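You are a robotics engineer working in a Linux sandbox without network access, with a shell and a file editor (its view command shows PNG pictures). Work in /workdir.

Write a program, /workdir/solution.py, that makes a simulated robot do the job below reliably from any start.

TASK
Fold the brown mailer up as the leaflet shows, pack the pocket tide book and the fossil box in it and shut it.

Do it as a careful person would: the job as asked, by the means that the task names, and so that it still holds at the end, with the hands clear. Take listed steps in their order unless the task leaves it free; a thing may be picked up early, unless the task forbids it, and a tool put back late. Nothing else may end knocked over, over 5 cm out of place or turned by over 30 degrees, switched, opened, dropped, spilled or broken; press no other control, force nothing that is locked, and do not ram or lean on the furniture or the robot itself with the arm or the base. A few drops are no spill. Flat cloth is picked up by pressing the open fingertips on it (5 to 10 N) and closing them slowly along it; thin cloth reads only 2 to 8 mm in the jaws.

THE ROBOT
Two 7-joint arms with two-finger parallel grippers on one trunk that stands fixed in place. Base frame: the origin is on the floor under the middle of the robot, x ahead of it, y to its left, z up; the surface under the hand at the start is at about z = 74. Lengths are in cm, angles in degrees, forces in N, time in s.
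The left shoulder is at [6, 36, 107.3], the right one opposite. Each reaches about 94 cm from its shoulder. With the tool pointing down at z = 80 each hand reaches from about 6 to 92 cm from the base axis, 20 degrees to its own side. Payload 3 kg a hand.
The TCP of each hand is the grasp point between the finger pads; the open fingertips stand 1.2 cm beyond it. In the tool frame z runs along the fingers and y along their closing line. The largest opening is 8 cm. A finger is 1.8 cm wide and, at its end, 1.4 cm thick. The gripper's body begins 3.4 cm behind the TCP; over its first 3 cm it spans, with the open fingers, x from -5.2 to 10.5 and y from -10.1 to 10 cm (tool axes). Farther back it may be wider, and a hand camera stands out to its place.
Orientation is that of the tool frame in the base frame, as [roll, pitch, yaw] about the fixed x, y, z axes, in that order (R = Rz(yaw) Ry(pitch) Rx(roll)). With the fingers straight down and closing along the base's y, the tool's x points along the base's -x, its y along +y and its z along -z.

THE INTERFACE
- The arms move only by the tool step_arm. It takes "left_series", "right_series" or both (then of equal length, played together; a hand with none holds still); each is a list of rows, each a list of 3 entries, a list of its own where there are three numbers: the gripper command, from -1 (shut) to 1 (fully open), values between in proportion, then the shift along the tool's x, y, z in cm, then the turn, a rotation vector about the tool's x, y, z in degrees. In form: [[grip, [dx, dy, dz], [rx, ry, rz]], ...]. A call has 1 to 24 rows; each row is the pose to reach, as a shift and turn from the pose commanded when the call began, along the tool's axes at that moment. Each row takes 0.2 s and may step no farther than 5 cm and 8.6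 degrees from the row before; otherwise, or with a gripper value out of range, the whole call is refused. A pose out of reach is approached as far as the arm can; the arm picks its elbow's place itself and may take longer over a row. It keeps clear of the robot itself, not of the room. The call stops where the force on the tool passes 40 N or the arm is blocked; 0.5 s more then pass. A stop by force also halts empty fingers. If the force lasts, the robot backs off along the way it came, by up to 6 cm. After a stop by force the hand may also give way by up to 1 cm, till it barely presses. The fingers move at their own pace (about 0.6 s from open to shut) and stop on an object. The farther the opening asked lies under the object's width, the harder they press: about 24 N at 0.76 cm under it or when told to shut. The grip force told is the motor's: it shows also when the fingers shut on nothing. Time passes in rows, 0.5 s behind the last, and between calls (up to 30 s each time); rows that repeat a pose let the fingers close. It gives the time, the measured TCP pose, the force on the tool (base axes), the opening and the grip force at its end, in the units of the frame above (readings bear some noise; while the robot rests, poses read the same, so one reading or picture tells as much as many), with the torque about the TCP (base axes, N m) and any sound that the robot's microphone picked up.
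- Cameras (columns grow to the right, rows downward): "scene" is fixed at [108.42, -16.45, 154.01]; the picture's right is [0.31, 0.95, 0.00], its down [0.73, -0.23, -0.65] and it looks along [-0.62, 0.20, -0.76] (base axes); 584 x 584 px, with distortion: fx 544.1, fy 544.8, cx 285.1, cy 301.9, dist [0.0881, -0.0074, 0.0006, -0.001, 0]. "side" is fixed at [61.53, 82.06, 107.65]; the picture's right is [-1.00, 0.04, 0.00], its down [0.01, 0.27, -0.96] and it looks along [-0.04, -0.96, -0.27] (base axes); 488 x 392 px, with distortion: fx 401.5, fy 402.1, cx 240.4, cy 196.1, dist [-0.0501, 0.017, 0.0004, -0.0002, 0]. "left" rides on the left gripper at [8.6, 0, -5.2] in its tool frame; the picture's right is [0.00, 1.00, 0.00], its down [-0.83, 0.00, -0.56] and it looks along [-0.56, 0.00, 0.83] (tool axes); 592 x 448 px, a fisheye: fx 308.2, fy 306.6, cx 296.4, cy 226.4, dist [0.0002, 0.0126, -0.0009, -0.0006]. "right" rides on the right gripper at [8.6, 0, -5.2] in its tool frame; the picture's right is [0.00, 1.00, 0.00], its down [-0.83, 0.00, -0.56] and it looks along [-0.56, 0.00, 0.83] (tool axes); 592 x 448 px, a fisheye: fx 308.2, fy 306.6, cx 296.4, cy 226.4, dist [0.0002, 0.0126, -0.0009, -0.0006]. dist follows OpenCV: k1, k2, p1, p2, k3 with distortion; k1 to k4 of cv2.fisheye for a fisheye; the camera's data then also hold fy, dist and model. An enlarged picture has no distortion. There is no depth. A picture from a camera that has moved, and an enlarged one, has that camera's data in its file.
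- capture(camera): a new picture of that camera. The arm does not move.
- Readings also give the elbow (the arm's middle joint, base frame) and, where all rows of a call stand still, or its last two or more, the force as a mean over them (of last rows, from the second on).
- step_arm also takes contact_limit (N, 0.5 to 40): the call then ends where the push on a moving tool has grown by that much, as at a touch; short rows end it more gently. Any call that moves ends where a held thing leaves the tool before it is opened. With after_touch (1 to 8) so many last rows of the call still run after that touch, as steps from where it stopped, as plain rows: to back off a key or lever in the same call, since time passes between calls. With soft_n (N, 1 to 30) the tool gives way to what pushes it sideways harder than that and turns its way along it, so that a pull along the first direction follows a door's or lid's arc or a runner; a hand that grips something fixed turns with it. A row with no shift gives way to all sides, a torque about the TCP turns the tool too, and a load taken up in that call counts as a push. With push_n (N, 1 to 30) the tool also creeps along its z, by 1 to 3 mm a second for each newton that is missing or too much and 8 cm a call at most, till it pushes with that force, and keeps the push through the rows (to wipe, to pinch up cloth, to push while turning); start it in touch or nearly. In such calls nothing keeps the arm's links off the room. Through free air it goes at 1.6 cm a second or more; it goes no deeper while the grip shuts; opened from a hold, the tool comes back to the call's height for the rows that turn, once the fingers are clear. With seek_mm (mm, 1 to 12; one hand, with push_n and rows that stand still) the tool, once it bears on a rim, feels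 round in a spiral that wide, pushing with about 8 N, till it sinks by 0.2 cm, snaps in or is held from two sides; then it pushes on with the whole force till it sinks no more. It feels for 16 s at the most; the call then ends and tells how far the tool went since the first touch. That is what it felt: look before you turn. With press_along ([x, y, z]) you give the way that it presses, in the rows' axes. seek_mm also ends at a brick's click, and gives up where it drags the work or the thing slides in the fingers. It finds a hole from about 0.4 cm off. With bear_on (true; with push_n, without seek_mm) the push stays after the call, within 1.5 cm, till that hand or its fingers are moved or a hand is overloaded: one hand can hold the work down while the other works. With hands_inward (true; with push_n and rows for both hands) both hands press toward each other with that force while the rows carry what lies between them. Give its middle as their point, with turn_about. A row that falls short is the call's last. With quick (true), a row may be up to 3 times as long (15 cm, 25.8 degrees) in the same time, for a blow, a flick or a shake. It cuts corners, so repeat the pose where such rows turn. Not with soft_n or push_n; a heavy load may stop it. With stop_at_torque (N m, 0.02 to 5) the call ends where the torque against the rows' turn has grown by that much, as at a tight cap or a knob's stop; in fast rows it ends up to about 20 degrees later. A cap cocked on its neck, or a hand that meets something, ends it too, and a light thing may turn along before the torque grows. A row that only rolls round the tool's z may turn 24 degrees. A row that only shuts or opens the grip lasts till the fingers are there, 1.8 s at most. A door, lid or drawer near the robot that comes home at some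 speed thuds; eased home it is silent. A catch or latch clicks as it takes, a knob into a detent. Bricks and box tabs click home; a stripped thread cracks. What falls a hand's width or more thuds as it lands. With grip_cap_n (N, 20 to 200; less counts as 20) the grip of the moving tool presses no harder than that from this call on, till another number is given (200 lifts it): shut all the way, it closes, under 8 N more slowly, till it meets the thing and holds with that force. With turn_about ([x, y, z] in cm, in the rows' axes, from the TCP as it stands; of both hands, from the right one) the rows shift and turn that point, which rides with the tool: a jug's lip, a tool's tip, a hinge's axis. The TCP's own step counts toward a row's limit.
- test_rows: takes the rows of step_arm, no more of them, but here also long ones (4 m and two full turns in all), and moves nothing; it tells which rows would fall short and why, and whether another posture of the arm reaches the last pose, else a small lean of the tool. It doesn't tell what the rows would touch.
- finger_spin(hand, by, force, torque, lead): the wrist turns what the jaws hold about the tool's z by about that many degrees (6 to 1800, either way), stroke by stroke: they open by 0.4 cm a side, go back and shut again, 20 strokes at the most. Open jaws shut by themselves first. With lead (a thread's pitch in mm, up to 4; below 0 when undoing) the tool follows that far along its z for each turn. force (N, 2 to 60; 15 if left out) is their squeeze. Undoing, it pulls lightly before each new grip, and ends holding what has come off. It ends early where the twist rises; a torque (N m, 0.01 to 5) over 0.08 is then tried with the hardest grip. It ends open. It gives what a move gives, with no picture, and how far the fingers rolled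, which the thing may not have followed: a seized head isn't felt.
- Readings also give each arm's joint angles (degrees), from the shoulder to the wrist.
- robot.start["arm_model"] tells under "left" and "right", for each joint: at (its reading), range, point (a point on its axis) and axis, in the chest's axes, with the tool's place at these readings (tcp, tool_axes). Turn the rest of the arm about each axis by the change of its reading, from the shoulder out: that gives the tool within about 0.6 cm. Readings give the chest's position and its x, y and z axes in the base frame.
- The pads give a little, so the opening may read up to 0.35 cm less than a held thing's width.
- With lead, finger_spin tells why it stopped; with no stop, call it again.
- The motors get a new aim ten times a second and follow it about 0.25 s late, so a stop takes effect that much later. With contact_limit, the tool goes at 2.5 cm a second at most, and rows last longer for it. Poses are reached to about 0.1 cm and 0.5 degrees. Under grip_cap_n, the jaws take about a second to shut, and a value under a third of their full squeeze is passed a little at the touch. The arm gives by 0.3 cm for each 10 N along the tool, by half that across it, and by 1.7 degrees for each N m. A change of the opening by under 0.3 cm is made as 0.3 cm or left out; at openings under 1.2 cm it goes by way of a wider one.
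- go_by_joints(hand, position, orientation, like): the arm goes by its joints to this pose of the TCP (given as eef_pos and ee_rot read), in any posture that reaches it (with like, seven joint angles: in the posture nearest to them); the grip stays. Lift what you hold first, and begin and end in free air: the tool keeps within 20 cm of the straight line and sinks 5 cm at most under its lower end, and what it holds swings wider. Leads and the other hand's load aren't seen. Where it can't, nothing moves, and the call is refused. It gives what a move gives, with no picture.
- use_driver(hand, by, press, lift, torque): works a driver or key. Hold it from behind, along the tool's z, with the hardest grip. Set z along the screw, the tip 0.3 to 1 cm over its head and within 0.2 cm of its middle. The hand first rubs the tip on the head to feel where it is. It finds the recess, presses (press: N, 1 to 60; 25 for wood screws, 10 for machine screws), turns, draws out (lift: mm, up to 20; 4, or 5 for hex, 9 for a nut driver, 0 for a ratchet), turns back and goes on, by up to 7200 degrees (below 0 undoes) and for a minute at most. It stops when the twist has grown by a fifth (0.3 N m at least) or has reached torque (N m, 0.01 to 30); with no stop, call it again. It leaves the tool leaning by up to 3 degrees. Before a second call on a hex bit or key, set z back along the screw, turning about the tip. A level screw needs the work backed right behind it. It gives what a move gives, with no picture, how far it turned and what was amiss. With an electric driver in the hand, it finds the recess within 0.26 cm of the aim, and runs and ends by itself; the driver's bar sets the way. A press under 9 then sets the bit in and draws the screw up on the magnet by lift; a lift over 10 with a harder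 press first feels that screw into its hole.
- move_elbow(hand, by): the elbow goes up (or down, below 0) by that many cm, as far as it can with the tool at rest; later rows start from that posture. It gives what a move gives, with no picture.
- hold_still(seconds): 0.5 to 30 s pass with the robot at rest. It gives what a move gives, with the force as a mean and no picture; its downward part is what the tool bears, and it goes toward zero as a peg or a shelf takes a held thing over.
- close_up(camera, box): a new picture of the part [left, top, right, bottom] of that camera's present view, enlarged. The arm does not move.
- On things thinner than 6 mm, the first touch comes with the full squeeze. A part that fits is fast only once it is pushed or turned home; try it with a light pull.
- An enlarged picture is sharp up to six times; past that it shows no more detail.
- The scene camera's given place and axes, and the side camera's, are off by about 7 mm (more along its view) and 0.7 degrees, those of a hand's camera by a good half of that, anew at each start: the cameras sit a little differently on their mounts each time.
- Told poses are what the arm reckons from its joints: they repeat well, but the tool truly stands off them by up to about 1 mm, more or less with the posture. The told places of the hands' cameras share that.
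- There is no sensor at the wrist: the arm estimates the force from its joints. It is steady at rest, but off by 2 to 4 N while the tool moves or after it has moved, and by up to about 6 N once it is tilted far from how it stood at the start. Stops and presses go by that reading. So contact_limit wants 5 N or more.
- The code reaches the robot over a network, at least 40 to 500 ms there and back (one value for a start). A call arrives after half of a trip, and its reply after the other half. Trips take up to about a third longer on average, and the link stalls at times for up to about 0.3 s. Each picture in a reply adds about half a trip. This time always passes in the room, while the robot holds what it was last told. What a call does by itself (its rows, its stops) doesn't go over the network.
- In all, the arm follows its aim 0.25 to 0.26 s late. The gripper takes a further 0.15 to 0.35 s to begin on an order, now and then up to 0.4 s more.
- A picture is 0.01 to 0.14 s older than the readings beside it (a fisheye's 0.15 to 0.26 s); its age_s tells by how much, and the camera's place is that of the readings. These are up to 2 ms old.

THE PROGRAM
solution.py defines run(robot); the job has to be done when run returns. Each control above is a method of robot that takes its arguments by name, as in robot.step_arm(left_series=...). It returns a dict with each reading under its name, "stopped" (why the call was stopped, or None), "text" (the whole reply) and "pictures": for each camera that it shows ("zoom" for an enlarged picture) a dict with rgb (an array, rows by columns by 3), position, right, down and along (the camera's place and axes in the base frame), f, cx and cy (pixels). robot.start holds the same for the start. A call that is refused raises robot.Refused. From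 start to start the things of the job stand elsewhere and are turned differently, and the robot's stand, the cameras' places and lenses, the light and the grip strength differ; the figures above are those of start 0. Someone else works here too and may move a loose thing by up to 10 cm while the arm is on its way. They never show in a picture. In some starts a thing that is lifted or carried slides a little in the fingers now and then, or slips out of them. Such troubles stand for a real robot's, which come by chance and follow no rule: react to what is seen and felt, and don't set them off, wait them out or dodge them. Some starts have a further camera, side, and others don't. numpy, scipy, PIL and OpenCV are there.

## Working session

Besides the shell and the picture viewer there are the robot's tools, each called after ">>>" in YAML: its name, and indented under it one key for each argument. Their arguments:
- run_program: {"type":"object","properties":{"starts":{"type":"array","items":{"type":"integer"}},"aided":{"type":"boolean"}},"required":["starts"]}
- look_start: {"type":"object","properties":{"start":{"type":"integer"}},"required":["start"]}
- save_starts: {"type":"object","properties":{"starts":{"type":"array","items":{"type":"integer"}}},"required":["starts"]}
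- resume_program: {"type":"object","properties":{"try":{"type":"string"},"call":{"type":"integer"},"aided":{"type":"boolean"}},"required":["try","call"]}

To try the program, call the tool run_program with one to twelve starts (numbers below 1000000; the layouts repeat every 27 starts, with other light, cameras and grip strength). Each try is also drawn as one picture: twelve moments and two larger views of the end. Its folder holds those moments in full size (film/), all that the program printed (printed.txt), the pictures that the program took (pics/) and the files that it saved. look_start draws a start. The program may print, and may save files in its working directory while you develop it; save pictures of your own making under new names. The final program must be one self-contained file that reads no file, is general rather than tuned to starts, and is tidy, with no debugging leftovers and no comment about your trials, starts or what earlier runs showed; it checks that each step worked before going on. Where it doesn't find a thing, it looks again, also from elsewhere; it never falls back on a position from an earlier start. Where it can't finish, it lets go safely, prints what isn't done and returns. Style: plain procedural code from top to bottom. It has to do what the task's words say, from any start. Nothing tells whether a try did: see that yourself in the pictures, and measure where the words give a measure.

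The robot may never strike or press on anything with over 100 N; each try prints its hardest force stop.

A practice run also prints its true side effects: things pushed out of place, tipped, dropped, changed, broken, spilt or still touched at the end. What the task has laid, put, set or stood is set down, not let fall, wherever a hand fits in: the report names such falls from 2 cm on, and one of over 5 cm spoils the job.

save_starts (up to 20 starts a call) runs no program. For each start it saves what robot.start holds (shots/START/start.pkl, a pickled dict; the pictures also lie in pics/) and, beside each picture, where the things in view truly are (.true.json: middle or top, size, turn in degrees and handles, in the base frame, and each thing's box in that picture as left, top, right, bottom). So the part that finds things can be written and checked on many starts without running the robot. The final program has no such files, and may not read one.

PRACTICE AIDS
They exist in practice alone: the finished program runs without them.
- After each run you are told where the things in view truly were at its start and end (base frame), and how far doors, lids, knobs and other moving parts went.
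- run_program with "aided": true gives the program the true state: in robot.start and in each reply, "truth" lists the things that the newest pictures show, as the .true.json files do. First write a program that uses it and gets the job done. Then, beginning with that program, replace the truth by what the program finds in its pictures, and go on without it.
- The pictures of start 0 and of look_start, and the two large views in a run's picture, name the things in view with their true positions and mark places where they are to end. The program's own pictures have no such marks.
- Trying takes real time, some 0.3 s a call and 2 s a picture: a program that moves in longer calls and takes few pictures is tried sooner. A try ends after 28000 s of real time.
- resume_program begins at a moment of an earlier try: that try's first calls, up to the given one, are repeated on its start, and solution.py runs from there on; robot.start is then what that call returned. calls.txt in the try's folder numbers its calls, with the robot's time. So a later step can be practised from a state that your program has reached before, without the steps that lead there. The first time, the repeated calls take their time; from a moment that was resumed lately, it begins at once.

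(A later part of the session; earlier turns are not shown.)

```bash
cd /workdir && wc -l src/* dev/hook.py dev/main.py && cat src/10_model* src/20_vision*
```

```text
  147 src/10_model.py
  183 src/20_vision.py
  169 src/30_motion.py
  177 src/40_survey.py
  309 src/50_fold.py
  192 src/60_pack.py
   82 src/70_run.py
   65 dev/hook.py
   46 dev/main.py
 1370 total
"""Fold the mailer as the leaflet shows, pack the tide book and the fossil box, and shut it.

Lengths are in cm, angles in degrees, forces in N. Motions are laid out in the mailer's own
frame: the origin is on the desk under the middle of its floor, u runs to the right, v toward
the lid and z up. A pose is (position, rotation matrix, finger gap).
"""
from contextlib import suppress

import cv2
import numpy as np
from scipy import ndimage
from scipy.spatial.transform import Rotation

DESK = 74.0
HALF = 0.13  # half the thickness of the card
HANDS = ('left', 'right')
SIGN = {'left': -1, 'right': 1}
OTHER = {'left': 'right', 'right': 'left'}
U, V, Z = np.eye(3)


class Setback(Exception):
    """A step did not go as planned; it may be tried again after a new look."""


def sin(angle):
    return np.sin(np.radians(angle))


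def cos(angle):
    return np.cos(np.radians(angle))


def turn(axis, angle):
    return Rotation.from_rotvec(np.asarray(axis, float) * angle, degrees=True).as_matrix()


def unit(vectors):
    return vectors / np.linalg.norm(vectors, axis=-1, keepdims=True).clip(1e-9)


# ------------------------------------------------------------------ the shape of the mailer

def symmetric(*corners):
    return list(corners) + [(-u, v) for u, v in corners[::-1]]


# name: (parent, a point of the crease, direction away from the crease, outline when flat)
PANELS = {
    'floor': (None, (0, 5.65), (0, -1), symmetric((8.8, -5.65), (8.8, 5.65))),
    'front': ('floor', (0, -5.65), (0, -1), symmetric((8.4, -11.35), (8.4, -5.65))),
    'back': ('floor', (0, 5.65), (0, 1), symmetric((8.4, 5.65), (8.4, 11.5))),
    'lid': ('back', (0, 11.5), (0, 1), symmetric((7.6, 11.5), (7.6, 22.35))),
    'tuck': ('lid', (0, 22.35), (0, 1),
             symmetric((7.1, 22.35), (7.1, 25.35), (6.82, 26.4), (6.05, 27.17), (5, 27.45))),
}
EAR = [(8.4, 5.85), (13.5, 5.85), (13.5, 9.6), (11.1, 11), (8.4, 11)]
for _hand, _s in SIGN.items():
    for _name, _parent, _outline in (
            ('outer', 'floor', [(8.8, -5.72), (14.65, -5.72), (14.65, 5.72), (8.8, 5.72)]),
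            ('top', _hand + ' outer', [(14.65, -5.3), (15.35, -5.3), (15.35, 5.3), (14.65, 5.3)]),
            ('inner', _hand + ' top', [(15.35, -5.3), (21.05, -5), (21.05, 5), (15.35, 5.3)]),
            ('front ear', 'front', [(u, -v) for u, v in EAR]),
            ('back ear', 'back', EAR),
            ('wing', 'lid', [(7.55, 11.7), (8.3, 11.75), (9.2, 12.2), (10.9, 13.7), (12.58, 16.2),
                             (12.58, 19.8), (7.55, 21.55)])):
        PANELS[f'{_hand} {_name}'] = (_parent, (_s * _outline[0][0], 0), (_s, 0),
                                      [(_s * u, v) for u, v in _outline])


def panel_frames(state):
    """Rotations and offsets that take each panel from the flat blank to its folded place.

    The angle of 'floor' is the tilt of the whole mailer about its back crease.
    """
    frames = {None: (np.eye(3), np.zeros(3))}
    for name, (parent, point, out, _) in PANELS.items():
        R, t = frames[parent]
        crease = np.array([*point, HALF])
        fold = turn((out[1], -out[0], 0), state[name])
        frames[name] = R @ fold, t + R @ (crease - fold @ crease)
    return frames


def on_panel(name, state, point):
    R, t = panel_frames(state)[name]
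    return t + R @ np.asarray(point, float)


def panel_sides(outline):
    """Start, end and outward normal of each side of a convex outline."""
    a = np.array([(u, v, HALF) for u, v in outline])
    b = np.roll(a, -1, axis=0)
    out = unit(np.cross(b - a, Z))
    return a, b, out * np.sign(out[0] @ (a[0] - a.mean(0)))


def sample_panels():
    """Points along the panels' edges and over their faces: rows of point, direction, panel."""
    edges, faces = [], []
    for index, (_, _, _, outline) in enumerate(PANELS.values()):
        a, b, out = panel_sides(outline)
        for start, end, normal in zip(a, b, out):
            count = int(np.linalg.norm(end - start) / 0.95)
            edges += [(*start + (end - start) * (k + 0.5) / count, *normal, index)
                      for k in range(count)]
        us, vs = (np.linspace(low + 0.35, high - 0.35, int((high - low) / 1.6) + 1)
                  for low, high in zip(a.min(0)[:2], a.max(0)[:2]))
        faces += [(u, v, HALF, *Z, index) for u in us for v in vs
                  if (np.sum(((u, v, HALF) - a) * out, axis=1) < -0.3).all()]
    return np.array(edges), np.array(faces)


SIDES = [panel_sides(panel[3]) for panel in PANELS.values()]
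EDGES, FACES = sample_panels()


def room_frames(state):
    """The panels' rotations and offsets in the robot's base frame, as two arrays."""
    frames = panel_frames(state)
    R, t = (np.array([frames[name][k] for name in PANELS]) for k in (0, 1))
    yaw = turn(Z, state['yaw'])
    return yaw @ R, t @ yaw.T + (state['x'], state['y'], DESK)


def placed(samples, frames):
    """Points, directions and face normals of samples in the base frame."""
    R, t = (part[samples[:, 6].astype(int)] for part in frames)
    return (np.einsum('nij,nj->ni', R, samples[:, :3]) + t,
            np.einsum('nij,nj->ni', R, samples[:, 3:6]), R[:, :, 2])


def hit_distances(frames, eye, rays):
    """How far each ray from the eye goes till it meets each panel (inf where it misses)."""
    distances = []
    for R, t, (corners, _, out) in zip(*frames, SIDES):
        start, way = (eye - t) @ R, rays @ R
        far = (HALF - start[2]) / (way[:, 2] + 1e-12)
        inside = ((start + far[:, None] * way) @ out.T < np.sum(corners * out, axis=1)).all(1)
        distances.append(np.where(inside & (far > 0), far, np.inf))
    return np.array(distances)


# What is known of the mailer (its place and crease angles) and of how each hand camera sits
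# on its mount (a shift and a turn in the camera's axes).
MOUNT = {hand: [(hand, k) for k in range(6)] for hand in HANDS}
box = dict.fromkeys(['x', 'y', 'yaw', *PANELS, *MOUNT['left'], *MOUNT['right']], 0.0)


# ------------------------------------------------------------------ seeing

def prepare(hand, picture):
    """A hand camera's picture as redness, yellowness and brightness, with the desk's tint fixed."""
    logs = np.log(cv2.GaussianBlur(np.asarray(picture['rgb'], np.float32), (0, 0), 0.8) + 8)
    tones = np.dstack([logs[..., 0] - logs[..., 1], logs[..., 1] - logs[..., 2], logs[..., 1]])
    green = (tones[..., 0] < -0.1) & (tones[..., 1] > 0.08)
    if green.mean() > 0.05:
        tones[..., :2] -= np.median(tones[green][:, :2], axis=0) - (-0.22, 0.2)
    return {'hand': hand, 'tones': tones, 'picture': picture}


def is_card(tones):
    return (tones[..., 0] > 0.04) & (tones[..., 0] < 0.34) & (tones[..., 1] > 0.16)


def is_desk(tones):
    return (tones[..., 0] < -0.08) & (tones[..., 0] > -0.42) & (tones[..., 1] > 0.09)


def largest(mask):
    labels, count = ndimage.label(mask)
    return labels == 1 + np.argmax(np.bincount(labels.ravel(), minlength=2)[1:]) if count else mask


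def camera(view, state):
    """The place of a view's camera and its right, down and forward axes as rows."""
    picture = view['picture']
    axes = np.array([picture[key] for key in ('right', 'down', 'along')], float)
    error = np.array([state[key] for key in MOUNT[view['hand']]])
    return picture['position'] + error[:3] @ axes, turn(error[3:], 1) @ axes


def tones_at(view, state, points):
    """What the view shows at points of the base frame; zero outside the picture."""
    eye, axes = camera(view, state)
    picture = view['picture']
    x, y, z = axes @ (points.reshape(-1, 3) - eye).T
    radius = np.hypot(x, y) + 1e-9
    angle = np.arctan2(radius, z)
    scale = angle * np.polyval([*picture['dist'][::-1], 1], angle ** 2) / radius
    shape = (len(points), -1)
    columns = (picture['cx'] + picture['f'] * scale * x).reshape(shape).astype(np.float32)
    rows = (picture['cy'] + picture['fy'] * scale * y).reshape(shape).astype(np.float32)
    return cv2.remap(view['tones'], columns, rows, cv2.INTER_LINEAR).reshape(points.shape)


def visible_edges(view, state):
    """The edge samples that should show in a view: samples, points, ways across and along."""
    frames = room_frames(state)
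    eye = camera(view, state)[0]
    points, out, normal = placed(EDGES, frames)
    along = np.cross(normal, out)
    rays = unit(points - eye)
    across = unit(np.cross(along, rays))
    facing = np.sum(across * out, axis=1)
    across *= np.sign(facing)[:, None]
    depth = np.linalg.norm(points - eye, axis=1)
    hidden = hit_distances(frames, eye, unit(points - 0.05 * across - eye)).min(0) < depth - 0.5
    beyond = hit_distances(frames, eye, unit(points + 0.3 * across - eye))
    alike = np.abs(np.sum(frames[0][beyond.argmin(0), :, 2] * normal, axis=1)) > cos(25)
    blends = (beyond.min(0) < depth - 0.9) | (alike & (beyond.min(0) < depth + 0.9))
    keep = ~hidden & ~blends & (np.abs(facing) > 0.12)
    glare = 0.0025 * depth  # bright card looks a little wider than it is
    points = points + across * (glare + HALF * np.abs(np.sum(across * normal, axis=1)))[:, None]
    return EDGES[keep], points[keep], across[keep], along[keep]


def find_edges(view, state, reach):
    """For each visible edge sample: how far off the picture's edge lies, and how clear it is."""
    samples, points, across, along = visible_edges(view, state)
    if not len(samples):
        return samples, across, np.zeros(0), np.zeros(0)
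    steps = 0.07 * np.arange(-int(reach / 0.07) - 3, int(reach / 0.07) + 4)
    lines = points[:, None] + steps[:, None] * across[:, None]
    tones = np.mean([tones_at(view, state, lines + shift * along[:, None])
                     for shift in (-0.3, -0.1, 0.1, 0.3)], axis=0)
    inner, outer = tones[:, 1:-5], tones[:, 5:-1]
    drop = inner - outer
    strength = 3 * drop[..., 0].clip(0) + 2 * np.abs(drop[..., 1]) + 1.5 * np.abs(drop[..., 2])
    strength *= is_card(tones[:, :-6]) & (outer[..., 2] > 2.6)
    offsets = steps[3:-3]
    best = (strength * np.exp(-0.5 * (offsets / reach) ** 2)).argmax(1)
    return samples, across, offsets[best], (strength[np.arange(len(best)), best] / 0.5).clip(0, 1)


def refine(views, state, doubt, reaches=(1.0, 0.6, 0.4, 0.3)):
    """Fit the values named in doubt (name: how far off it may be) to the edges in the views."""
    names, sigma = list(doubt), np.array(list(doubt.values()), float)
    state, change = dict(state), np.zeros(len(doubt))
    for reach in reaches:
        trials = [state] + [{**state, name: state[name] + 0.05} for name in names]
        frames = [room_frames(trial) for trial in trials]
        slopes, offsets, weights = [], [], []
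        for view in views:
            samples, across, offset, clear = find_edges(view, state, reach)
            cameras = [camera(view, trial) for trial in trials]
            seen = np.array([(placed(samples, frame)[0] - eye) @ axes.T
                             for frame, (eye, axes) in zip(frames, cameras)])
            slopes.append(np.sum((seen[1:] - seen[0]) * (across @ cameras[0][1].T), 2).T / 0.05)
            offsets.append(offset)
            weights.append(clear ** 2)
        J, offset, weight = (np.concatenate(part) for part in (slopes, offsets, weights))
        step = np.zeros(len(names))
        for scale in (reach, reach / 2, reach / 3, reach / 3):
            w = weight / (1 + ((offset - J @ step) / scale) ** 2) ** 2 / 0.2 ** 2
            step = np.linalg.solve(J.T @ (J * w[:, None]) + np.diag(sigma ** -2),
                                   J.T @ (w * offset) - change / sigma ** 2)
        change += step
        state.update({name: state[name] + amount for name, amount in zip(names, step)})
    return state


def agreement(views, state):
    """How well the views bear out a state: a score to compare by, and the share of edges seen."""
    faces = placed(FACES, room_frames(state))[0]
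    clear = np.concatenate([find_edges(view, state, 0.22)[3] for view in views])
    bare = sum(is_desk(tones_at(view, state, faces)).sum() for view in views)
    return np.sum(clear - 0.3) - 1.5 * bare, np.sum(clear > 0.4) / max(len(clear), 1)


def search(views, state, span, turns):
    """Try places within span of the state's, at these turns, for the most card under the faces."""
    shifts = np.arange(-span, span + 1, 1.5)
    shifts = np.array([(x, y, 0) for x in shifts for y in shifts])
    best, most = state, -np.inf
    for yaw in state['yaw'] + np.asarray(turns, float):
        points = shifts[:, None] + placed(FACES[::2], room_frames({**state, 'yaw': yaw}))[0]
        tones = [tones_at(view, state, points) for view in views]
        score = sum(is_card(part).sum(1) - is_desk(part).sum(1) for part in tones)
        if score.max() > most:
            most, (x, y, _) = score.max(), shifts[score.argmax()]
            best = {**state, 'x': state['x'] + x, 'y': state['y'] + y, 'yaw': yaw}
    return refine(views, best, {'x': 3, 'y': 3, 'yaw': 8}, (2.0, 1.5, 1.0, 0.6))


def fit(views, state, loose):
    """Bring a state up to date. The loose creases may be far from the angles expected."""
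    doubt = {'x': 0.8, 'y': 0.8, 'yaw': 2.5, **dict.fromkeys(PANELS, 1.5), 'floor': 0.3}
    state = refine(views, state, doubt, (0.7, 0.4))
    for name in loose:
        trials = [{**state, name: angle} for angle in np.arange(-30 if 'ear' in name else 0, 118, 3.0)]
        state = max(trials, key=lambda trial: agreement(views, trial)[0] - abs(trial[name] - state[name]) / 15)
        doubt[name] = 5
    return refine(views, state, doubt, (0.5, 0.4, 0.3))


# name: (the hand that packs it, length, width)
GOODS = {'tide book': ('left', 7.6, 5.2), 'fossil box': ('right', 6.6, 4.8)}
GOODS_HEIGHT, BOARD_HEIGHT = 1.7, 0.8


def has_colour(name, tones):
    if name == 'tide book':
        return (tones[..., 0] < -0.33) & (tones[..., 1] < 0.1) & (tones[..., 1] > -0.14)
    return (tones[..., 0] > 0.45) & (tones[..., 1] < 0.2) & (tones[..., 2] > 3.2)


def spot_goods(name, view, near, span, base):
    """Middle, yaw and base height of a thing in a view, within span of near; None if not seen."""
    _, length, width = GOODS[name]
    steps = np.arange(-span, span, 0.1)
    plane = np.stack(np.meshgrid(near[0] + steps, near[1] + steps, [DESK + base + GOODS_HEIGHT],
                                 indexing='ij'), -1)[:, :, 0]
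    mask = ndimage.binary_opening(has_colour(name, tones_at(view, box, plane)), iterations=1)
    points = plane[largest(ndimage.binary_closing(mask, iterations=4))][:, :2]
    if len(points) < 300:
        return None
    corners = cv2.boxPoints(cv2.minAreaRect(points.astype(np.float32)))
    sides = sorted([corners[1] - corners[0], corners[2] - corners[1]], key=np.linalg.norm)[::-1]
    if np.abs(np.linalg.norm(sides, axis=1) - (length, width)).max() > 2:
        return None
    axes, middle = unit(np.array(sides, float)), corners.mean(0).astype(float)
    for axis, size in zip(axes, (length, width)):
        away = axis * np.sign(axis @ (middle - camera(view, box)[0][:2]))
        middle += away * (np.percentile(points @ away, 99.7) - size / 2 - middle @ away)
    ring = [middle + (a * (length / 2 + 1), b * (width / 2 + 1)) @ axes
            for a in (-1, -0.5, 0, 0.5, 1) for b in (-1, -0.5, 0, 0.5, 1) if 1 in (abs(a), abs(b))]
    around = tones_at(view, box, np.array([(x, y, DESK) for x, y in ring]))
    low = np.mean(is_desk(around) | is_card(around)) > 0.75
    return (*middle, np.degrees(np.arctan2(axes[0, 1], axes[0, 0])), 0.0 if low else BOARD_HEIGHT)
```

```bash
cd /workdir && cat src/30_motion* src/40_survey*
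```

```text
# ------------------------------------------------------------------ moving

# The robot, its last reply and all that it has heard.
link = {'robot': None, 'reply': None, 'heard': []}
# The frame that poses are given in: the mailer's own, once that lies square to the robot.
work = {'x': 55.0, 'y': 0.0, 'yaw': -90.0}
# For each hand: the pose last commanded (base frame) and what the hand is busy with.
aim = {}
duty = dict.fromkeys(HANDS)


def to_room(pose, place=work):
    yaw = turn(Z, place['yaw'])
    return yaw @ pose[0] + (place['x'], place['y'], DESK), yaw @ pose[1], pose[2]


def to_work(pose):
    yaw = turn(Z, work['yaw'])
    return (pose[0] - (work['x'], work['y'], DESK)) @ yaw, yaw.T @ pose[1], pose[2]


def reading(hand):
    reply = link['reply']
    R = Rotation.from_euler('xyz', reply[hand + '_ee_rot'], degrees=True).as_matrix()
    return np.array(reply[hand + '_eef_pos'], float), R, min(8.0, reply[hand + '_finger_gap'])


def now(hand):
    return to_work(aim[hand])


def real(hand):
    return to_work(reading(hand))


def tool(hand, azimuth, outward=0, backward=0):
    """Fingers down, the camera toward the azimuth (0 outward, -90 front), the wrist leaning."""
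    x = np.array([SIGN[hand] * cos(azimuth), sin(azimuth), 0])
    return turn((-backward, SIGN[hand] * outward, 0), 1) @ np.stack([x, np.cross(x, Z), -Z], 1)


def at(point, R, gap, across=0.0):
    """The pose with the fingertips' end at point, or that spot across the closing line there."""
    return np.asarray(point, float) - R @ (0, across, 1.2), R, gap


def moved(pose, shift=(0, 0, 0), gap=None):
    return pose[0] + shift, pose[1], pose[2] if gap is None else gap


def finger(hand, azimuth, toward):
    """Which finger (-1 or 1) of a hand at this azimuth stands toward the given direction."""
    return int(np.sign(tool(hand, azimuth)[:2, 1] @ toward))


def finger_points(gap, sides=(-1, 1)):
    """Points up the four long edges of each finger, in the tool frame."""
    up = np.linspace(0, 4.6, 47)
    width, thickness = np.interp(up, (0, 3.3), (0.9, 1.05)), np.interp(up, (0, 3.3), (1.4, 2.6))
    return np.array([np.stack([a * width, side * (gap / 2 + b * thickness), 1.2 - up], 1)
                     for side in sides for a in (-1, 1) for b in (0, 1)])


def standing(point, R, gap):
    """The pose with the middle of the lowest fingertip corners at point."""
    corners = finger_points(gap)[:, 0] @ R.T
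    lowest = corners[corners[:, 2] < corners[:, 2].min() + 0.02]
    return np.asarray(point, float) - lowest.mean(0), R, gap


def line(a, b, step=4.5):
    """Rows from pose a to pose b, at most step apart."""
    spin = Rotation.from_matrix(a[1].T @ b[1]).as_rotvec(degrees=True)
    count = int(np.ceil(max(np.linalg.norm(b[0] - a[0]) / step, np.linalg.norm(spin) / 8.2, 1)))
    return [(a[0] + (b[0] - a[0]) * t, a[1] @ turn(spin, t), b[2])
            for t in np.arange(1, count + 1) / count]


def route(hand, *stops):
    """Rows from where the hand is through the stops, each a pose or a (pose, step) pair."""
    rows = [now(hand)]
    for stop in stops:
        pose, step = stop if len(stop) == 2 else (stop, 4.5)
        rows += line(rows[-1], pose, step)
    return rows[1:]


def series(hand, rows):
    p0, R0, _ = aim[hand]
    return [[float(np.clip(gap / 4 - 1, -1, 1)), ((p - p0) @ R0).tolist(),
             Rotation.from_matrix(R0.T @ R).as_rotvec(degrees=True).tolist()] for p, R, gap in rows]


def play(paths, carrying=False, **options):
    """Move the hands along their rows together. True where contact_limit ended the move."""
    paths = {hand: [to_room(row) for a, b in zip([now(hand), *rows], rows) for row in line(a, b, 4.8)]
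             for hand, rows in paths.items()}
    count = max(len(rows) for rows in paths.values())
    paths = {hand: rows + rows[-1:] * (count - len(rows)) for hand, rows in paths.items()}
    size, done = int(np.ceil(count / np.ceil(count / 24))), 0
    while done < count:
        part = {hand: rows[done:done + size] for hand, rows in paths.items()}
        reply = link['reply'] = link['robot'].step_arm(
            **{hand + '_series': series(hand, rows) for hand, rows in part.items()}, **options)
        link['heard'].append(str(reply.get('heard') or ''))
        aim.update({hand: rows[-1] for hand, rows in part.items()})
        short = [hand for hand in HANDS if hand + ' hand out of reach' in reply['text']]
        for hand in HANDS if reply['stopped'] else short:
            aim[hand] = (*reading(hand)[:2], aim[hand][2])
        if not reply['stopped'] and not short:
            done += size
        elif 'left the tool' in reply['text'] and not carrying:
            done += int(reply['text'].split('stopped in row ')[1].split()[0])
        elif 'contact_limit' in options and not short and 'left the tool' not in reply['text']:
            return True
        else:
            raise Setback(reply['stopped'] or 'a pose is out of reach')
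    return False


def go(hand, *stops, **options):
    return play({hand: route(hand, *stops)}, **options)


def grip(hand, gap):
    """Open or shut the fingers where they are."""
    go(hand, *[moved(now(hand), gap=gap)] * 3)


def wait(seconds):
    link['reply'] = link['robot'].hold_still(seconds=seconds)


def lookout(hand):
    """Where a hand waits: clear of the work, with all of the mailer in its camera's view."""
    return at((SIGN[hand] * 19, -7, 26), tool(hand, 0, 15), 8)


def turn_elbow_out(hand):
    """With the elbows out, the forearms come from the sides and leave each other room."""
    reply, (position, R, _) = link['reply'], aim[hand]
    if 50 < -SIGN[hand] * reply[hand + '_elbow'][1] < 66 and reply[hand + '_joint angles'][1] > 0:
        return
    with suppress(link['robot'].Refused):
        link['reply'] = link['robot'].go_by_joints(
            hand=hand, position=position.tolist(), like=[-55, 38, 70, 150, -40, 45, -45],
            orientation=Rotation.from_matrix(R).as_euler('xyz', degrees=True).tolist())


def home(*hands):
    """Take free hands up and out to their lookouts."""
    paths = {}
    for hand in hands:
        pose = now(hand)
        aside = np.maximum(pose[0] * (SIGN[hand], 1, 1), (17, -7, 18)) * (SIGN[hand], 1, 1)
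        paths[hand] = route(hand, (aside, *pose[1:]), lookout(hand))
    play(paths)
    for hand in hands:
        duty[hand] = 'looking'
        turn_elbow_out(hand)
        if np.linalg.norm(reading(hand)[0] - aim[hand][0]) > 0.3:
            aim[hand] = (*reading(hand)[:2], 8)


def photograph(*hands):
    wait(0.5)
    return [prepare(hand, link['robot'].capture(camera=hand)['pictures'][hand]) for hand in hands]


# ------------------------------------------------------------------ taking stock

def look_around():
    """Pictures of the desk from three more places for each hand, and from the lookouts."""
    views = []
    for azimuth, u, v, z in ((-90, 20, -11, 31), (50, 22, 8, 28), (-30, 24, -2, 24)):
        play({hand: route(hand, at((SIGN[hand] * u, v, z), tool(hand, azimuth), 8)) for hand in HANDS})
        views += photograph(*HANDS)
    home(*HANDS)
    return views + photograph(*HANDS)


CELL = 0.5
GRID = np.stack(np.meshgrid(np.arange(15, 115, CELL), np.arange(-65, 65, CELL), [DESK],
                            indexing='ij'), -1)[:, :, 0]
BORDER = 3.25  # the wooden rim round the green top
# Maps over GRID: how far a place is from things on the desk, and from the desk's front edge.
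desk = {}


def map_desk(views):
    """Note where the desk is free, counting the place of the flat mailer as free."""
    green = np.any([is_desk(tones_at(view, box, GRID)) for view in views], axis=0)
    green = ndimage.binary_opening(green, iterations=2)
    eye = np.array([box['x'], box['y'], 300])
    covered = np.isfinite(hit_distances(room_frames(box), eye, unit(GRID.reshape(-1, 3) - eye)))
    covered = ndimage.binary_dilation(covered.any(0).reshape(green.shape), iterations=2)
    free = largest(ndimage.binary_closing(green | covered, iterations=2))
    ys, xs = GRID[0, :, 1], GRID[(green & free).argmax(0), 0, 0]
    use = (green & free).any(0) & (np.abs(ys) < 45)
    for slack in (3, 1.5, 1):
        edge = np.polyval(np.polyfit(ys[use], xs[use], 1), ys)
        use &= xs < edge + slack
    desk['inside'] = GRID[..., 0] - edge + BORDER
    desk['clear'] = CELL * ndimage.distance_transform_edt(free | (desk['inside'] < 6))


def read_map(name, places, points):
    """A map's values under points (u, v) of the mailer, for each of the places (x, y, yaw)."""
    x, y, yaw = np.moveaxis(np.asarray(places, float)[..., None], -2, 0)
    u, v = np.transpose(points)
    spots = [x + u * cos(yaw) - v * sin(yaw) - GRID[0, 0, 0],
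             y + u * sin(yaw) + v * cos(yaw) - GRID[0, 0, 1]]
    return ndimage.map_coordinates(desk[name], np.array(spots) / CELL, order=1, mode='nearest')


def crowding(places, room=2.5):
    """A cost for the flat mailer's edges coming nearer than room to other things."""
    return (room - read_map('clear', places, EDGES[::3, :2]).min(-1)).clip(0) ** 2


def unfitness(places, jutting):
    """A cost for working on the blank at these places, with its front wall jutting out or not."""
    x, y, yaw = np.moveaxis(np.asarray(places, float), -1, 0)
    beside = read_map('clear', places, [(-22, -2), (-22, 2), (22, -2), (22, 2)]).min(-1)
    margin = read_map('inside', places, [(0, -5.65)])[..., 0]
    depth = (margin - 1.5) ** 2 if jutting else (3.5 - margin).clip(0) ** 2 + ((x - 50) / 2.5) ** 2
    return (crowding(places) + 0.3 * (4 - beside).clip(0) ** 2 + depth
            + (y / 5) ** 2 + ((yaw + 90) / 5) ** 2)


def mailer_place():
    return np.array([box['x'], box['y'], box['yaw']])


def best_place(jutting):
    places = np.stack(np.meshgrid(np.arange(34, 62, 0.5), np.arange(-16, 17, 1.0),
                                  np.arange(-100, -79, 2.0)), -1).reshape(-1, 3)
    return places[unfitness(places, jutting).argmin()]


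def lies_well(jutting):
    return unfitness(mailer_place(), jutting) < unfitness(best_place(jutting), jutting) + 1.5


def follow_mailer():
    """Lay the work frame on the mailer, or only near it while that lies askew."""
    work.update(x=box['x'], y=box['y'], yaw=box['yaw'])
    if abs(box['yaw'] + 90) > 30:
        middle = placed(FACES, room_frames(box))[0].mean(0)
        work.update(x=np.clip(middle[0] - 4, 48, 60), y=np.clip(middle[1], -12, 12), yaw=-90.0)


def look(*loose):
    """Look at the mailer from the lookouts. Returns how far it lies from where it was thought."""
    views = photograph(*[hand for hand in HANDS if duty[hand] == 'looking'])
    state = fit(views, box, loose)
    score, share = agreement(views, state)
    if share < 0.6:
        other = fit(views, search(views, box, 13.5, range(-48, 49, 6)), loose)
        if agreement(views, other)[0] > score + 5:
            state, share = other, agreement(views, other)[1]
    if share < 0.3:
        raise Setback('the mailer is not to be seen')
    shift = np.hypot(state['x'] - box['x'], state['y'] - box['y']) + abs(state['yaw'] - box['yaw']) / 6
    box.update(state, yaw=(state['yaw'] + 270) % 360 - 270)
    follow_mailer()
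    return shift


def take_stock():
    """Find the blank, learn by it how the hand cameras sit, and map the desk and the goods."""
    play({hand: route(hand, moved(now(hand), Z * max(0, 28 - now(hand)[0][2]))) for hand in HANDS})
    doubt = {'x': 3, 'y': 3, 'yaw': 5, **dict.fromkeys(MOUNT['left'] + MOUNT['right'], 0.45)}
    for shift in (0, 8, -16):
        work['y'] += shift
        views = look_around()
        found = search(views[::3], {**box, 'x': 60, 'y': 0}, 27, range(-270, 90, 8))
        found = refine(views, found, doubt, (1.6, 1.2, 0.8, 0.5, 0.3, 0.3))
        if agreement(views, found)[1] > 0.75:
            box.update(found)
            map_desk(views)
            note_goods(views)
            follow_mailer()
            return home(*HANDS)
    raise Setback('the blank is not to be seen')


def confirm():
    """Just before a touch: make sure that the mailer is still where it was."""
    if look() > 1:
        raise Setback('the mailer has been moved')


# ------------------------------------------------------------------ sliding the blank

PRESS_SPOTS = np.array(symmetric((4.5, 25.2), (10.5, 17.5), (11.5, 8), (19.3, 3), (19.3, -3),
                                 (11.5, -8), (5, -9.5)))


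def plan_slide(goal):
    """Places for the blank on its way to the goal: to an open spot, round on it, and on."""
    start = mailer_place()
    spots = np.stack(np.meshgrid(np.arange(42, 72, 1.5), np.arange(-16, 17, 1.5)), -1).reshape(-1, 2)
    spots = spots[read_map('inside', np.c_[spots, 0 * spots[:, 0]], [(0, 0)])[:, 0] > 11]
    swing = goal[2] - start[2]
    ways = []
    for total in (swing, swing - np.copysign(360, swing))[:1 + (abs(swing) > 120)]:
        yaws = start[2] + np.linspace(0, total, 31)
        middles = np.stack([-4.5 * sin(yaws), 4.5 * cos(yaws)], 1)
        for spot in spots:
            spin = np.c_[spot - middles, yaws]
            ways.append(np.r_[np.linspace(start, spin[0], 10, endpoint=False), spin[:-1],
                              np.linspace(spin[-1], (*goal[:2], yaws[-1]), 11)])
    ways = np.array(ways)
    lengths = np.linalg.norm(np.diff(ways, axis=1) * (1, 1, 0.35), axis=2)
    return ways[np.sum(lengths * (1 + 2 * crowding(ways[:, 1:], 2)), axis=1).argmin()]


def slide_blank(jutting):
    """One stroke: both hands press lightly on far ends of the blank and take it along."""
    way = plan_slide(best_place(jutting))
    way = way[np.abs(way[:, 2] - way[0, 2]) < 40]
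    middle_yaw = (way[0, 2] + way[-1, 2]) / 2
    spots = PRESS_SPOTS[read_map('inside', way, PRESS_SPOTS).min(0) > 2]
    leftward = spots @ (sin(middle_yaw), cos(middle_yaw))
    spot = {'left': spots[leftward.argmax()], 'right': spots[leftward.argmin()]}

    def pose(hand, place, z):
        R = turn(Z, -90 - middle_yaw) @ tool(hand, -90, 0, -8)
        return to_work(to_room(standing((*spot[hand], z), R, 0), dict(zip(('x', 'y', 'yaw'), place))))

    play({hand: route(hand, pose(hand, way[0], 9)) for hand in HANDS})
    duty.update(left='working', right='working')
    play({hand: route(hand, (pose(hand, way[0], 0.7), 1.3), (pose(hand, way[0], 0.1), 0.12))
          for hand in HANDS})
    lengths = np.r_[0, np.linalg.norm(np.diff(way, axis=0) * (1, 1, 0.37), axis=1).cumsum()]
    marks = np.linspace(0, lengths[-1], int(lengths[-1] / 0.6) + 3)
    way = np.transpose([np.interp(marks, lengths, column) for column in way.T])
    play({hand: [pose(hand, place, 0.1) for place in way] for hand in HANDS})
    play({hand: route(hand, (pose(hand, way[-1], 1), 0.5), pose(hand, way[-1], 9)) for hand in HANDS})
    box.update(zip(('x', 'y', 'yaw'), way[0] + 0.9 * (way[-1] - way[0])))
    follow_mailer()
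    home(*HANDS)
    box.update(search(photograph(*HANDS), box, 6, range(-18, 19, 6)))
```

```bash
cd /workdir && cat src/50_fold*
```

```text
# ------------------------------------------------------------------ folding

def behind(panel, state, point, out, R, gap, overlap, side):
    """The pose with a finger on the back of a panel, reaching overlap past its edge at point."""
    Q, t = panel_frames(state)[panel]
    out = np.array([*out, 0.0])
    along = np.cross(Z, out)
    corners = finger_points(gap, side) @ (Q.T @ R).T
    shift = -overlap - (corners[:, 0] @ out).min()
    under = corners[corners @ out + shift <= 0]
    top = under[:, 2].max()
    touch = np.average(under @ along, weights=np.exp((under[:, 2] - top) / 0.3))
    return t + Q @ (np.array([*point, 0.0]) + out * shift - along * touch - Z * top), R, gap


def folder(hand, crease, panel, out, side, keys, **angles):
    """A function that gives the rows in which a finger leads a crease from one angle to another.

    The finger (side) lies behind the panel at the edge that faces out. Each key is: angle, u and
    v of the touch, overlap, finger gap, and the tool's azimuth, outward and backward lean.
    """
    keys, state = np.array(keys, float), {**box, 'floor': 0, **angles}

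    def pose(angle):
        u, v, overlap, gap, *lean = (np.interp(angle, keys[:, 0], key) for key in keys.T[1:])
        return behind(panel, {**state, crease: angle}, (u, v), out, tool(hand, *lean), gap, overlap, side)

    def rows(start, end):
        return [pose(angle) for angle in np.linspace(start, end, int(np.ceil(abs(end - start) / 5)) + 1)]
    return rows


def hold_down(hand, u, v, R, force):
    """Press the blank on the desk with both fingertips."""
    pose = standing((u, v, 2 * HALF), R, 8)
    duty[hand] = 'working'
    go(hand, moved(pose, 9 * Z))
    if duty[OTHER[hand]] == 'looking':
        confirm()
    go(hand, (moved(pose, 0.4 * Z), 1.3), (moved(pose, -Z * force / 28), 0.12))


def hold_flap(hand):
    """Hold the blank by the side flap, unless the hand does so already."""
    if duty[hand] != 'holding the flap':
        hold_down(hand, SIGN[hand] * 16.5, 0, tool(hand, 0, 24), 28)
        duty[hand] = 'holding the flap'
        look()


def release(hand):
    """Lift a hand off the blank and take it to its lookout."""
    if duty[hand] != 'looking':
        go(hand, (moved(now(hand), 6 * Z), 2))
        home(hand)


def raise_front():
    """Get a finger under the front wall, where it juts over the desk's edge, and stand it up."""
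    hold_down('right', 6, 6.2, tool('right', 0, 24), 22)
    fold = folder('left', 'front', 'front', (0, -1), [finger('left', 0, (0, -1))],
                  [(0, -3, -11.35, 1.2, 8, 0, 0, -31), (25, -3, -11.35, 1.3, 8, 0, 0, -28),
                   (60, -3, -11.35, 1.4, 6, 0, 4, -18), (100, -3, -11.35, 1.4, 4, 0, 8, -8)])
    first = box['front'] - 4
    pose = fold(first, first)[0]
    duty['left'] = 'working'
    go('left', at((-6, -10, 7), tool('left', 0, 0, -8), 8), (moved(pose, -2 * V), 1.5), (pose, 0.6))
    box['front'] = 47
    play({'left': fold(first, 98) + fold(98, 98) * 3 + fold(98, 40)})
    go('left', moved(now('left'), -V), (at((-6, -10, 10), tool('left', 0), 8), 2))
    go('right', (moved(now('right'), 6 * Z), 2))
    home(*HANDS)


def start_back():
    """With the back wall held down, lift the floor by the front wall: the back crease starts."""
    hold_down('right', 6, 12.4, tool('right', 0, 26), 22)
    fold = folder('left', 'floor', 'front', (0, -1), [finger('left', 0, (0, -1))],
                  [(0, -5, -11.35, 3.9, 6, 0, 4, -25), (50, -5, -11.35, 4.1, 6, 0, 8, -8)], front=66)
    pose = fold(0, 0)[0]
    duty['left'] = 'working'
    go('left', moved(pose, (0, -4.3, 6)), (moved(pose, -4.3 * V), 1.5), (pose, 0.6))
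    box['back'] = 22
    play({'left': fold(0, 50)})
    wait(3)
    play({'left': fold(50, 22)})
    go('right', (moved(now('right'), 6 * Z), 2))
    home('right')
    play({'left': fold(22, 0)})
    go('left', (moved(pose, -4.3 * V), 1), (moved(pose, (0, -4.3, 6)), 2))
    home('left')


def raise_back():
    """Stand the back wall up, with a finger under the side of the tuck flap."""
    hold_down('right', 9.5, -3, tool('right', -90), 22)
    fold = folder('left', 'back', 'tuck', (-1, 0), [finger('left', -45, (-1, 0))],
                  [(5, -7.1, 24, 1.6, 8, -70, 40, 0), (45, -7.1, 24, 2.0, 8, -50, 40, 0),
                   (100, -7.1, 24, 2.2, 8, -20, 40, 0)])
    first = box['back'] - 2
    pose = fold(first, first)[0]
    duty['left'] = 'working'
    go('left', moved(pose, (-5, -6, 12)), moved(pose, (-3, 0, 7)), (moved(pose, -3 * U), 1.5), (pose, 0.6))
    box['back'] = 47
    play({'left': fold(first, 95) + fold(95, 95) * 3 + fold(95, 42)})
    go('left', moved(now('left'), -4 * U), moved(now('left'), (-9, -4, 5)))
    go('right', (moved(now('right'), 6 * Z), 2))
    home(*HANDS)


def dwell(hand):
    """Bring the hand itself, not just its aim, to the end of a fold, and let the crease set."""
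    goal = now(hand)[0]
    for _ in range(3):
        missing = goal - real(hand)[0]
        go(hand, (moved(now(hand), missing * min(1.2, 0.5 / (np.linalg.norm(missing) + 1e-6))), 0.15))
    wait(10)


def overbend_front():
    """Bend the front wall far over, so that it springs back to upright."""
    hold_flap('right')
    fold = folder('left', 'front', 'front', (0, -1), [finger('left', 0, (0, -1))],
                  [(60, 3, -11.35, 1.0, 6, 0, 5, -15), (110, 3, -11.35, 2.6, 4, 0, 5, 0),
                   (130, 3, -11.35, 1.8, 4, 0, 5, 0), (160, 3, -11.35, 1.5, 4, 0, 5, 0)])
    first, top = box['front'], 149
    pose = fold(first, first)[0]
    duty['left'] = 'working'
    go('left', moved(pose, (-4, -3, 12)), moved(pose, (0, -2, 8)), (moved(pose, -2 * V), 1.5), (pose, 0.6))
    box.update({'front': 89, 'left front ear': -15, 'right front ear': -15})
    play({'left': fold(first, top)})
    dwell('left')
    play({'left': fold(top, 75)})
    go('left', moved(now('left'), -V), (moved(now('left'), (0, -1, 6)), 2))
    home('left')


def overbend_back():
    """Lay the lid far over the front, so that the back wall springs back to upright."""
    hold_flap('right')
    fold = folder('left', 'back', 'tuck', (0, 1), (-1, 1),
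                  [(40, -2, 27.45, 2, 3, 90, 10, 0), (100, -2, 27.45, 2, 3, 90, 10, 10),
                   (106, 0, 27.45, 2, 3, 90, 5, 25), (114, 2, 27.45, 12, 3, 90, 0, 20),
                   (135, 2, 27.45, 17.5, 3, 90, 0, 15), (160, 2, 27.45, 18, 3, 90, 0, 0)])
    first, top = box['back'], 149
    pose = fold(first, first)[0]
    duty['left'] = 'working'
    go('left', moved(pose, (-14, 0, 6)), moved(pose, (0, 1.3, 4)), (moved(pose, 1.3 * V), 1.5), (pose, 0.6))
    box.update({'back': 91, 'left back ear': -23, 'right back ear': -23})
    play({'left': fold(first, top)})
    dwell('left')
    play({'left': fold(top, 114)})
    R = tool('left', 90, 5, 5)
    go('left', moved(now('left'), 4 * V), at((-2, 12.5, 12), R, 3), at((-22, 12, 14), R, 3))
    home('left')


def fold_ear(hand, end):
    """Turn an ear of the front or back wall in, over the floor."""
    s, name = SIGN[hand], f'{hand} {end} ear'
    release(hand)
    hold_flap(OTHER[hand])
    if end == 'front':
        fold = folder(hand, name, name, (0, -1), [finger(hand, -160, (0, -1))],
                      [(-25, s * 12.4, -11, 3.2, 5, -170, 0, -10), (0, s * 12.4, -11, 3.2, 4.5, -160, 0, -10),
                       (80, s * 12.6, -11, 3.2, 2, -90, 0, -5), (180, s * 12.6, -11, 3.2, 2, -90, 0, 0)])
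        off, above = -1.3 * V, 7 * Z
    else:
        fold = folder(hand, name, name, (0, 1), [finger(hand, 0, (0, 1))],
                      [(0, s * 13.7, 11, 2.9, 7.5, 12, 31, 0), (20, s * 13.0, 11, 2.9, 6, 5, 31, 0),
                       (60, s * 12.6, 11, 2.7, 3.5, -45, 16, -14), (105, s * 12.6, 11, 2.4, 3, -90, 0, -8)])
        off, above = V, np.array([s * 6, 0, 3])
    first = box[name]
    pose = fold(first, first)[0]
    duty[hand] = 'working'
    go(hand, moved(pose, off + above + (s * 3, 0, 4)), moved(pose, off + above), (moved(pose, off), 1.5),
       (pose, 0.6))
    box[name] = 90
    play({hand: fold(first, 175) + fold(175, 175) * 5 + fold(175, 80)})
    go(hand, moved(now(hand), s * 0.7 * U), (moved(now(hand), (s * 0.7, 0, 7)), 2))
    home(hand)


def right_wall(end):
    """Press down on the top edge of an ear: its wall comes upright."""
    hand, t = 'left', -1 if end == 'front' else 1
    release(OTHER[hand])
    R = tool(hand, -90, 0, -27 if end == 'back' else 0)

    def edge(angle):
        point = on_panel(f'{hand} {end} ear', {**box, end: angle}, (-11.0, t * 11.15, HALF))
        return standing(point - t * 0.3 * V, R, 0)

    first, last = edge(box[end]), edge(91)
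    duty[hand] = 'working'
    go(hand, moved(first, (-8, -4, 8)), moved(first, (0, -1, 4)))
    confirm()
    box[end] = 89
    go(hand, (moved(first, 0.8 * Z), 1.5), (first, 0.4), (last, 0.25), (moved(last, -0.55 * Z), 0.15))
    wait(1)
    go(hand, (moved(last, (0, -1.5, 5)), 1.5))
    home(hand)


def hold_wall(hand):
    """Pinch the front wall, unless the hand does so already, and hold it upright."""
    if duty[hand] == 'holding the wall':
        return
    s, R = SIGN[hand], tool(hand, 0, 32)

    def pose(angle, gap):
        return at((s * 5.2, -5.65 - 4.3 * cos(angle) / sin(angle), 4.3), R, gap)

    first = pose(box['front'], 3)
    duty[hand] = 'working'
    go(hand, moved(first, (s * 4, 0, 7)))
    confirm()
    go(hand, (moved(first, (s * 1.5, 0, 2.5)), 2.5), (first, 1.2))
    grip(hand, 0)
    go(hand, (pose(87, 0), 0.3), (moved(pose(87, 0), -0.53 * Z), 0.15))
    duty[hand] = 'holding the wall'
    if not 0.1 < real(hand)[2] < 0.8:
        raise Setback('the fingers missed the front wall')
    look('front')


def let_go(hand):
    """Undo a pinch and draw the fingers off along their own line."""
    if duty[hand] == 'looking':
        return
    pose = (real(hand)[0], now(hand)[1], now(hand)[2])
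    go(hand, (pose, 0.3))
    grip(hand, 3)
    go(hand, (moved(pose, -6 * pose[1][:, 2], 3), 2))
    home(hand)


def raise_side(hand):
    """Tip the box, so that a finger gets under a side flap, and stand that flap up."""
    other, s = OTHER[hand], SIGN[hand]
    let_go(hand)
    hold_wall(other)
    pivot = 8.9 if box[other + ' outer'] > 80 else 21
    tipping, axis = np.degrees(5.3 / (21 + pivot)), -s * pivot * U
    held, slack = now(other), real(other)[0][2] - now(other)[0][2]

    def tipped(share):
        Q = turn(-s * V, tipping * share)
        return axis + Q @ (held[0] - axis) + Z * slack * min(1, share * 4), Q @ held[1], 0

    def pose(u, z, lean=30):
        return at((s * u, -0.4, z), tool(hand, -90, lean), 5, 2.5 * finger(hand, -90, (s, 0)))

    def edge(angle, overlap, slack=0.0):
        return pose(8.8 + 12.2 * cos(angle) - overlap * sin(30) + slack,
                    HALF + 12.2 * sin(angle) - overlap * cos(30))

    shares, under = np.linspace(0, 1, 9), pose(20.3, 2.9)
    duty[hand] = 'working'
    go(hand, moved(under, (s * 3, 0, 8)), (moved(under, s * 3 * U), 1.5))
    play({other: [tipped(share) for share in shares]})
    go(hand, (under, 0.6), (edge(24, 2.5, 0.35), 0.6))
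    box[hand + ' outer'] = 47
    play({other: [tipped(1 - share) for share in shares],
          hand: [edge(24 + 6 * share, 2.5 - 0.4 * share, 0.35 * (1 - share)) for share in shares]})
    play({hand: [edge(angle, np.interp(angle, (30, 60), (2.1, 1.6))) for angle in np.linspace(30, 60, 8)]
          + [pose(8.93 + 10.4 * cos(angle), HALF + 10.4 * sin(angle), min(30, 92 - angle))
             for angle in np.linspace(62, 94, 7)]})
    wait(1)
    go(hand, (moved(now(hand), (s * 2, 0, 3.5)), 1), (moved(now(hand), (s * 8, 0, 3.5)), 2))
    home(hand)


def clicks():
    return sum(sound.count('click') for sound in link['heard'])


def roll_side(hand):
    """Roll the inner wall over the ears and push it down till its tabs click into the floor."""
    s, R, before = SIGN[hand], tool(hand, -90), clicks()
    let_go(hand)
    hold_wall(OTHER[hand])

    def pushing(angle):
        return at((s * (8.8 + 9.9 * cos(angle)), -0.4, 9.9 * sin(angle)),
                  tool(hand, -90, np.interp(angle, (60, 100), (25, 0))), 4,
                  3.4 * finger(hand, -90, (-s, 0)))

    def rolling(u, z, gap):
        return at((s * (u + gap / 2), -0.4, z), R, gap)

    first = box[hand + ' outer']
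    pose = pushing(first - 3)
    duty[hand] = 'working'
    go(hand, moved(pose, (s * 2.5, 0, 6)), (moved(pose, s * 2.5 * U), 1.5), (pose, 0.8))
    box.update({hand + ' outer': 90, hand + ' top': 82, hand + ' inner': 97})
    play({hand: [pushing(angle) for angle in np.linspace(first, 104, 12)]})
    go(hand, *[(rolling(*key), 0.4) for key in ((7.0, 9.2, 4), (6.3, 8.3, 4), (5.9, 7.3, 4), (5.7, 6.4, 4),
                                                (5.7, 3.4, 4), (5.7, 1.8, 3.5))])
    for key in ((6.2, 1.8, 3.0), (6.7, 1.9, 2.4), (7.2, 2.0, 1.8), (7.7, 2.1, 1.2), (8.42, 2.3, 0)):
        go(hand, *[rolling(*key)] * 3)
    for z in (1.0, 0.7, 0.45, 0.2, 0.0):
        go(hand, (rolling(8.42, z, 0), 0.15))
        if clicks() >= before + 2 and z < 0.5:
            break
    let_go(hand)
    let_go(OTHER[hand])
```

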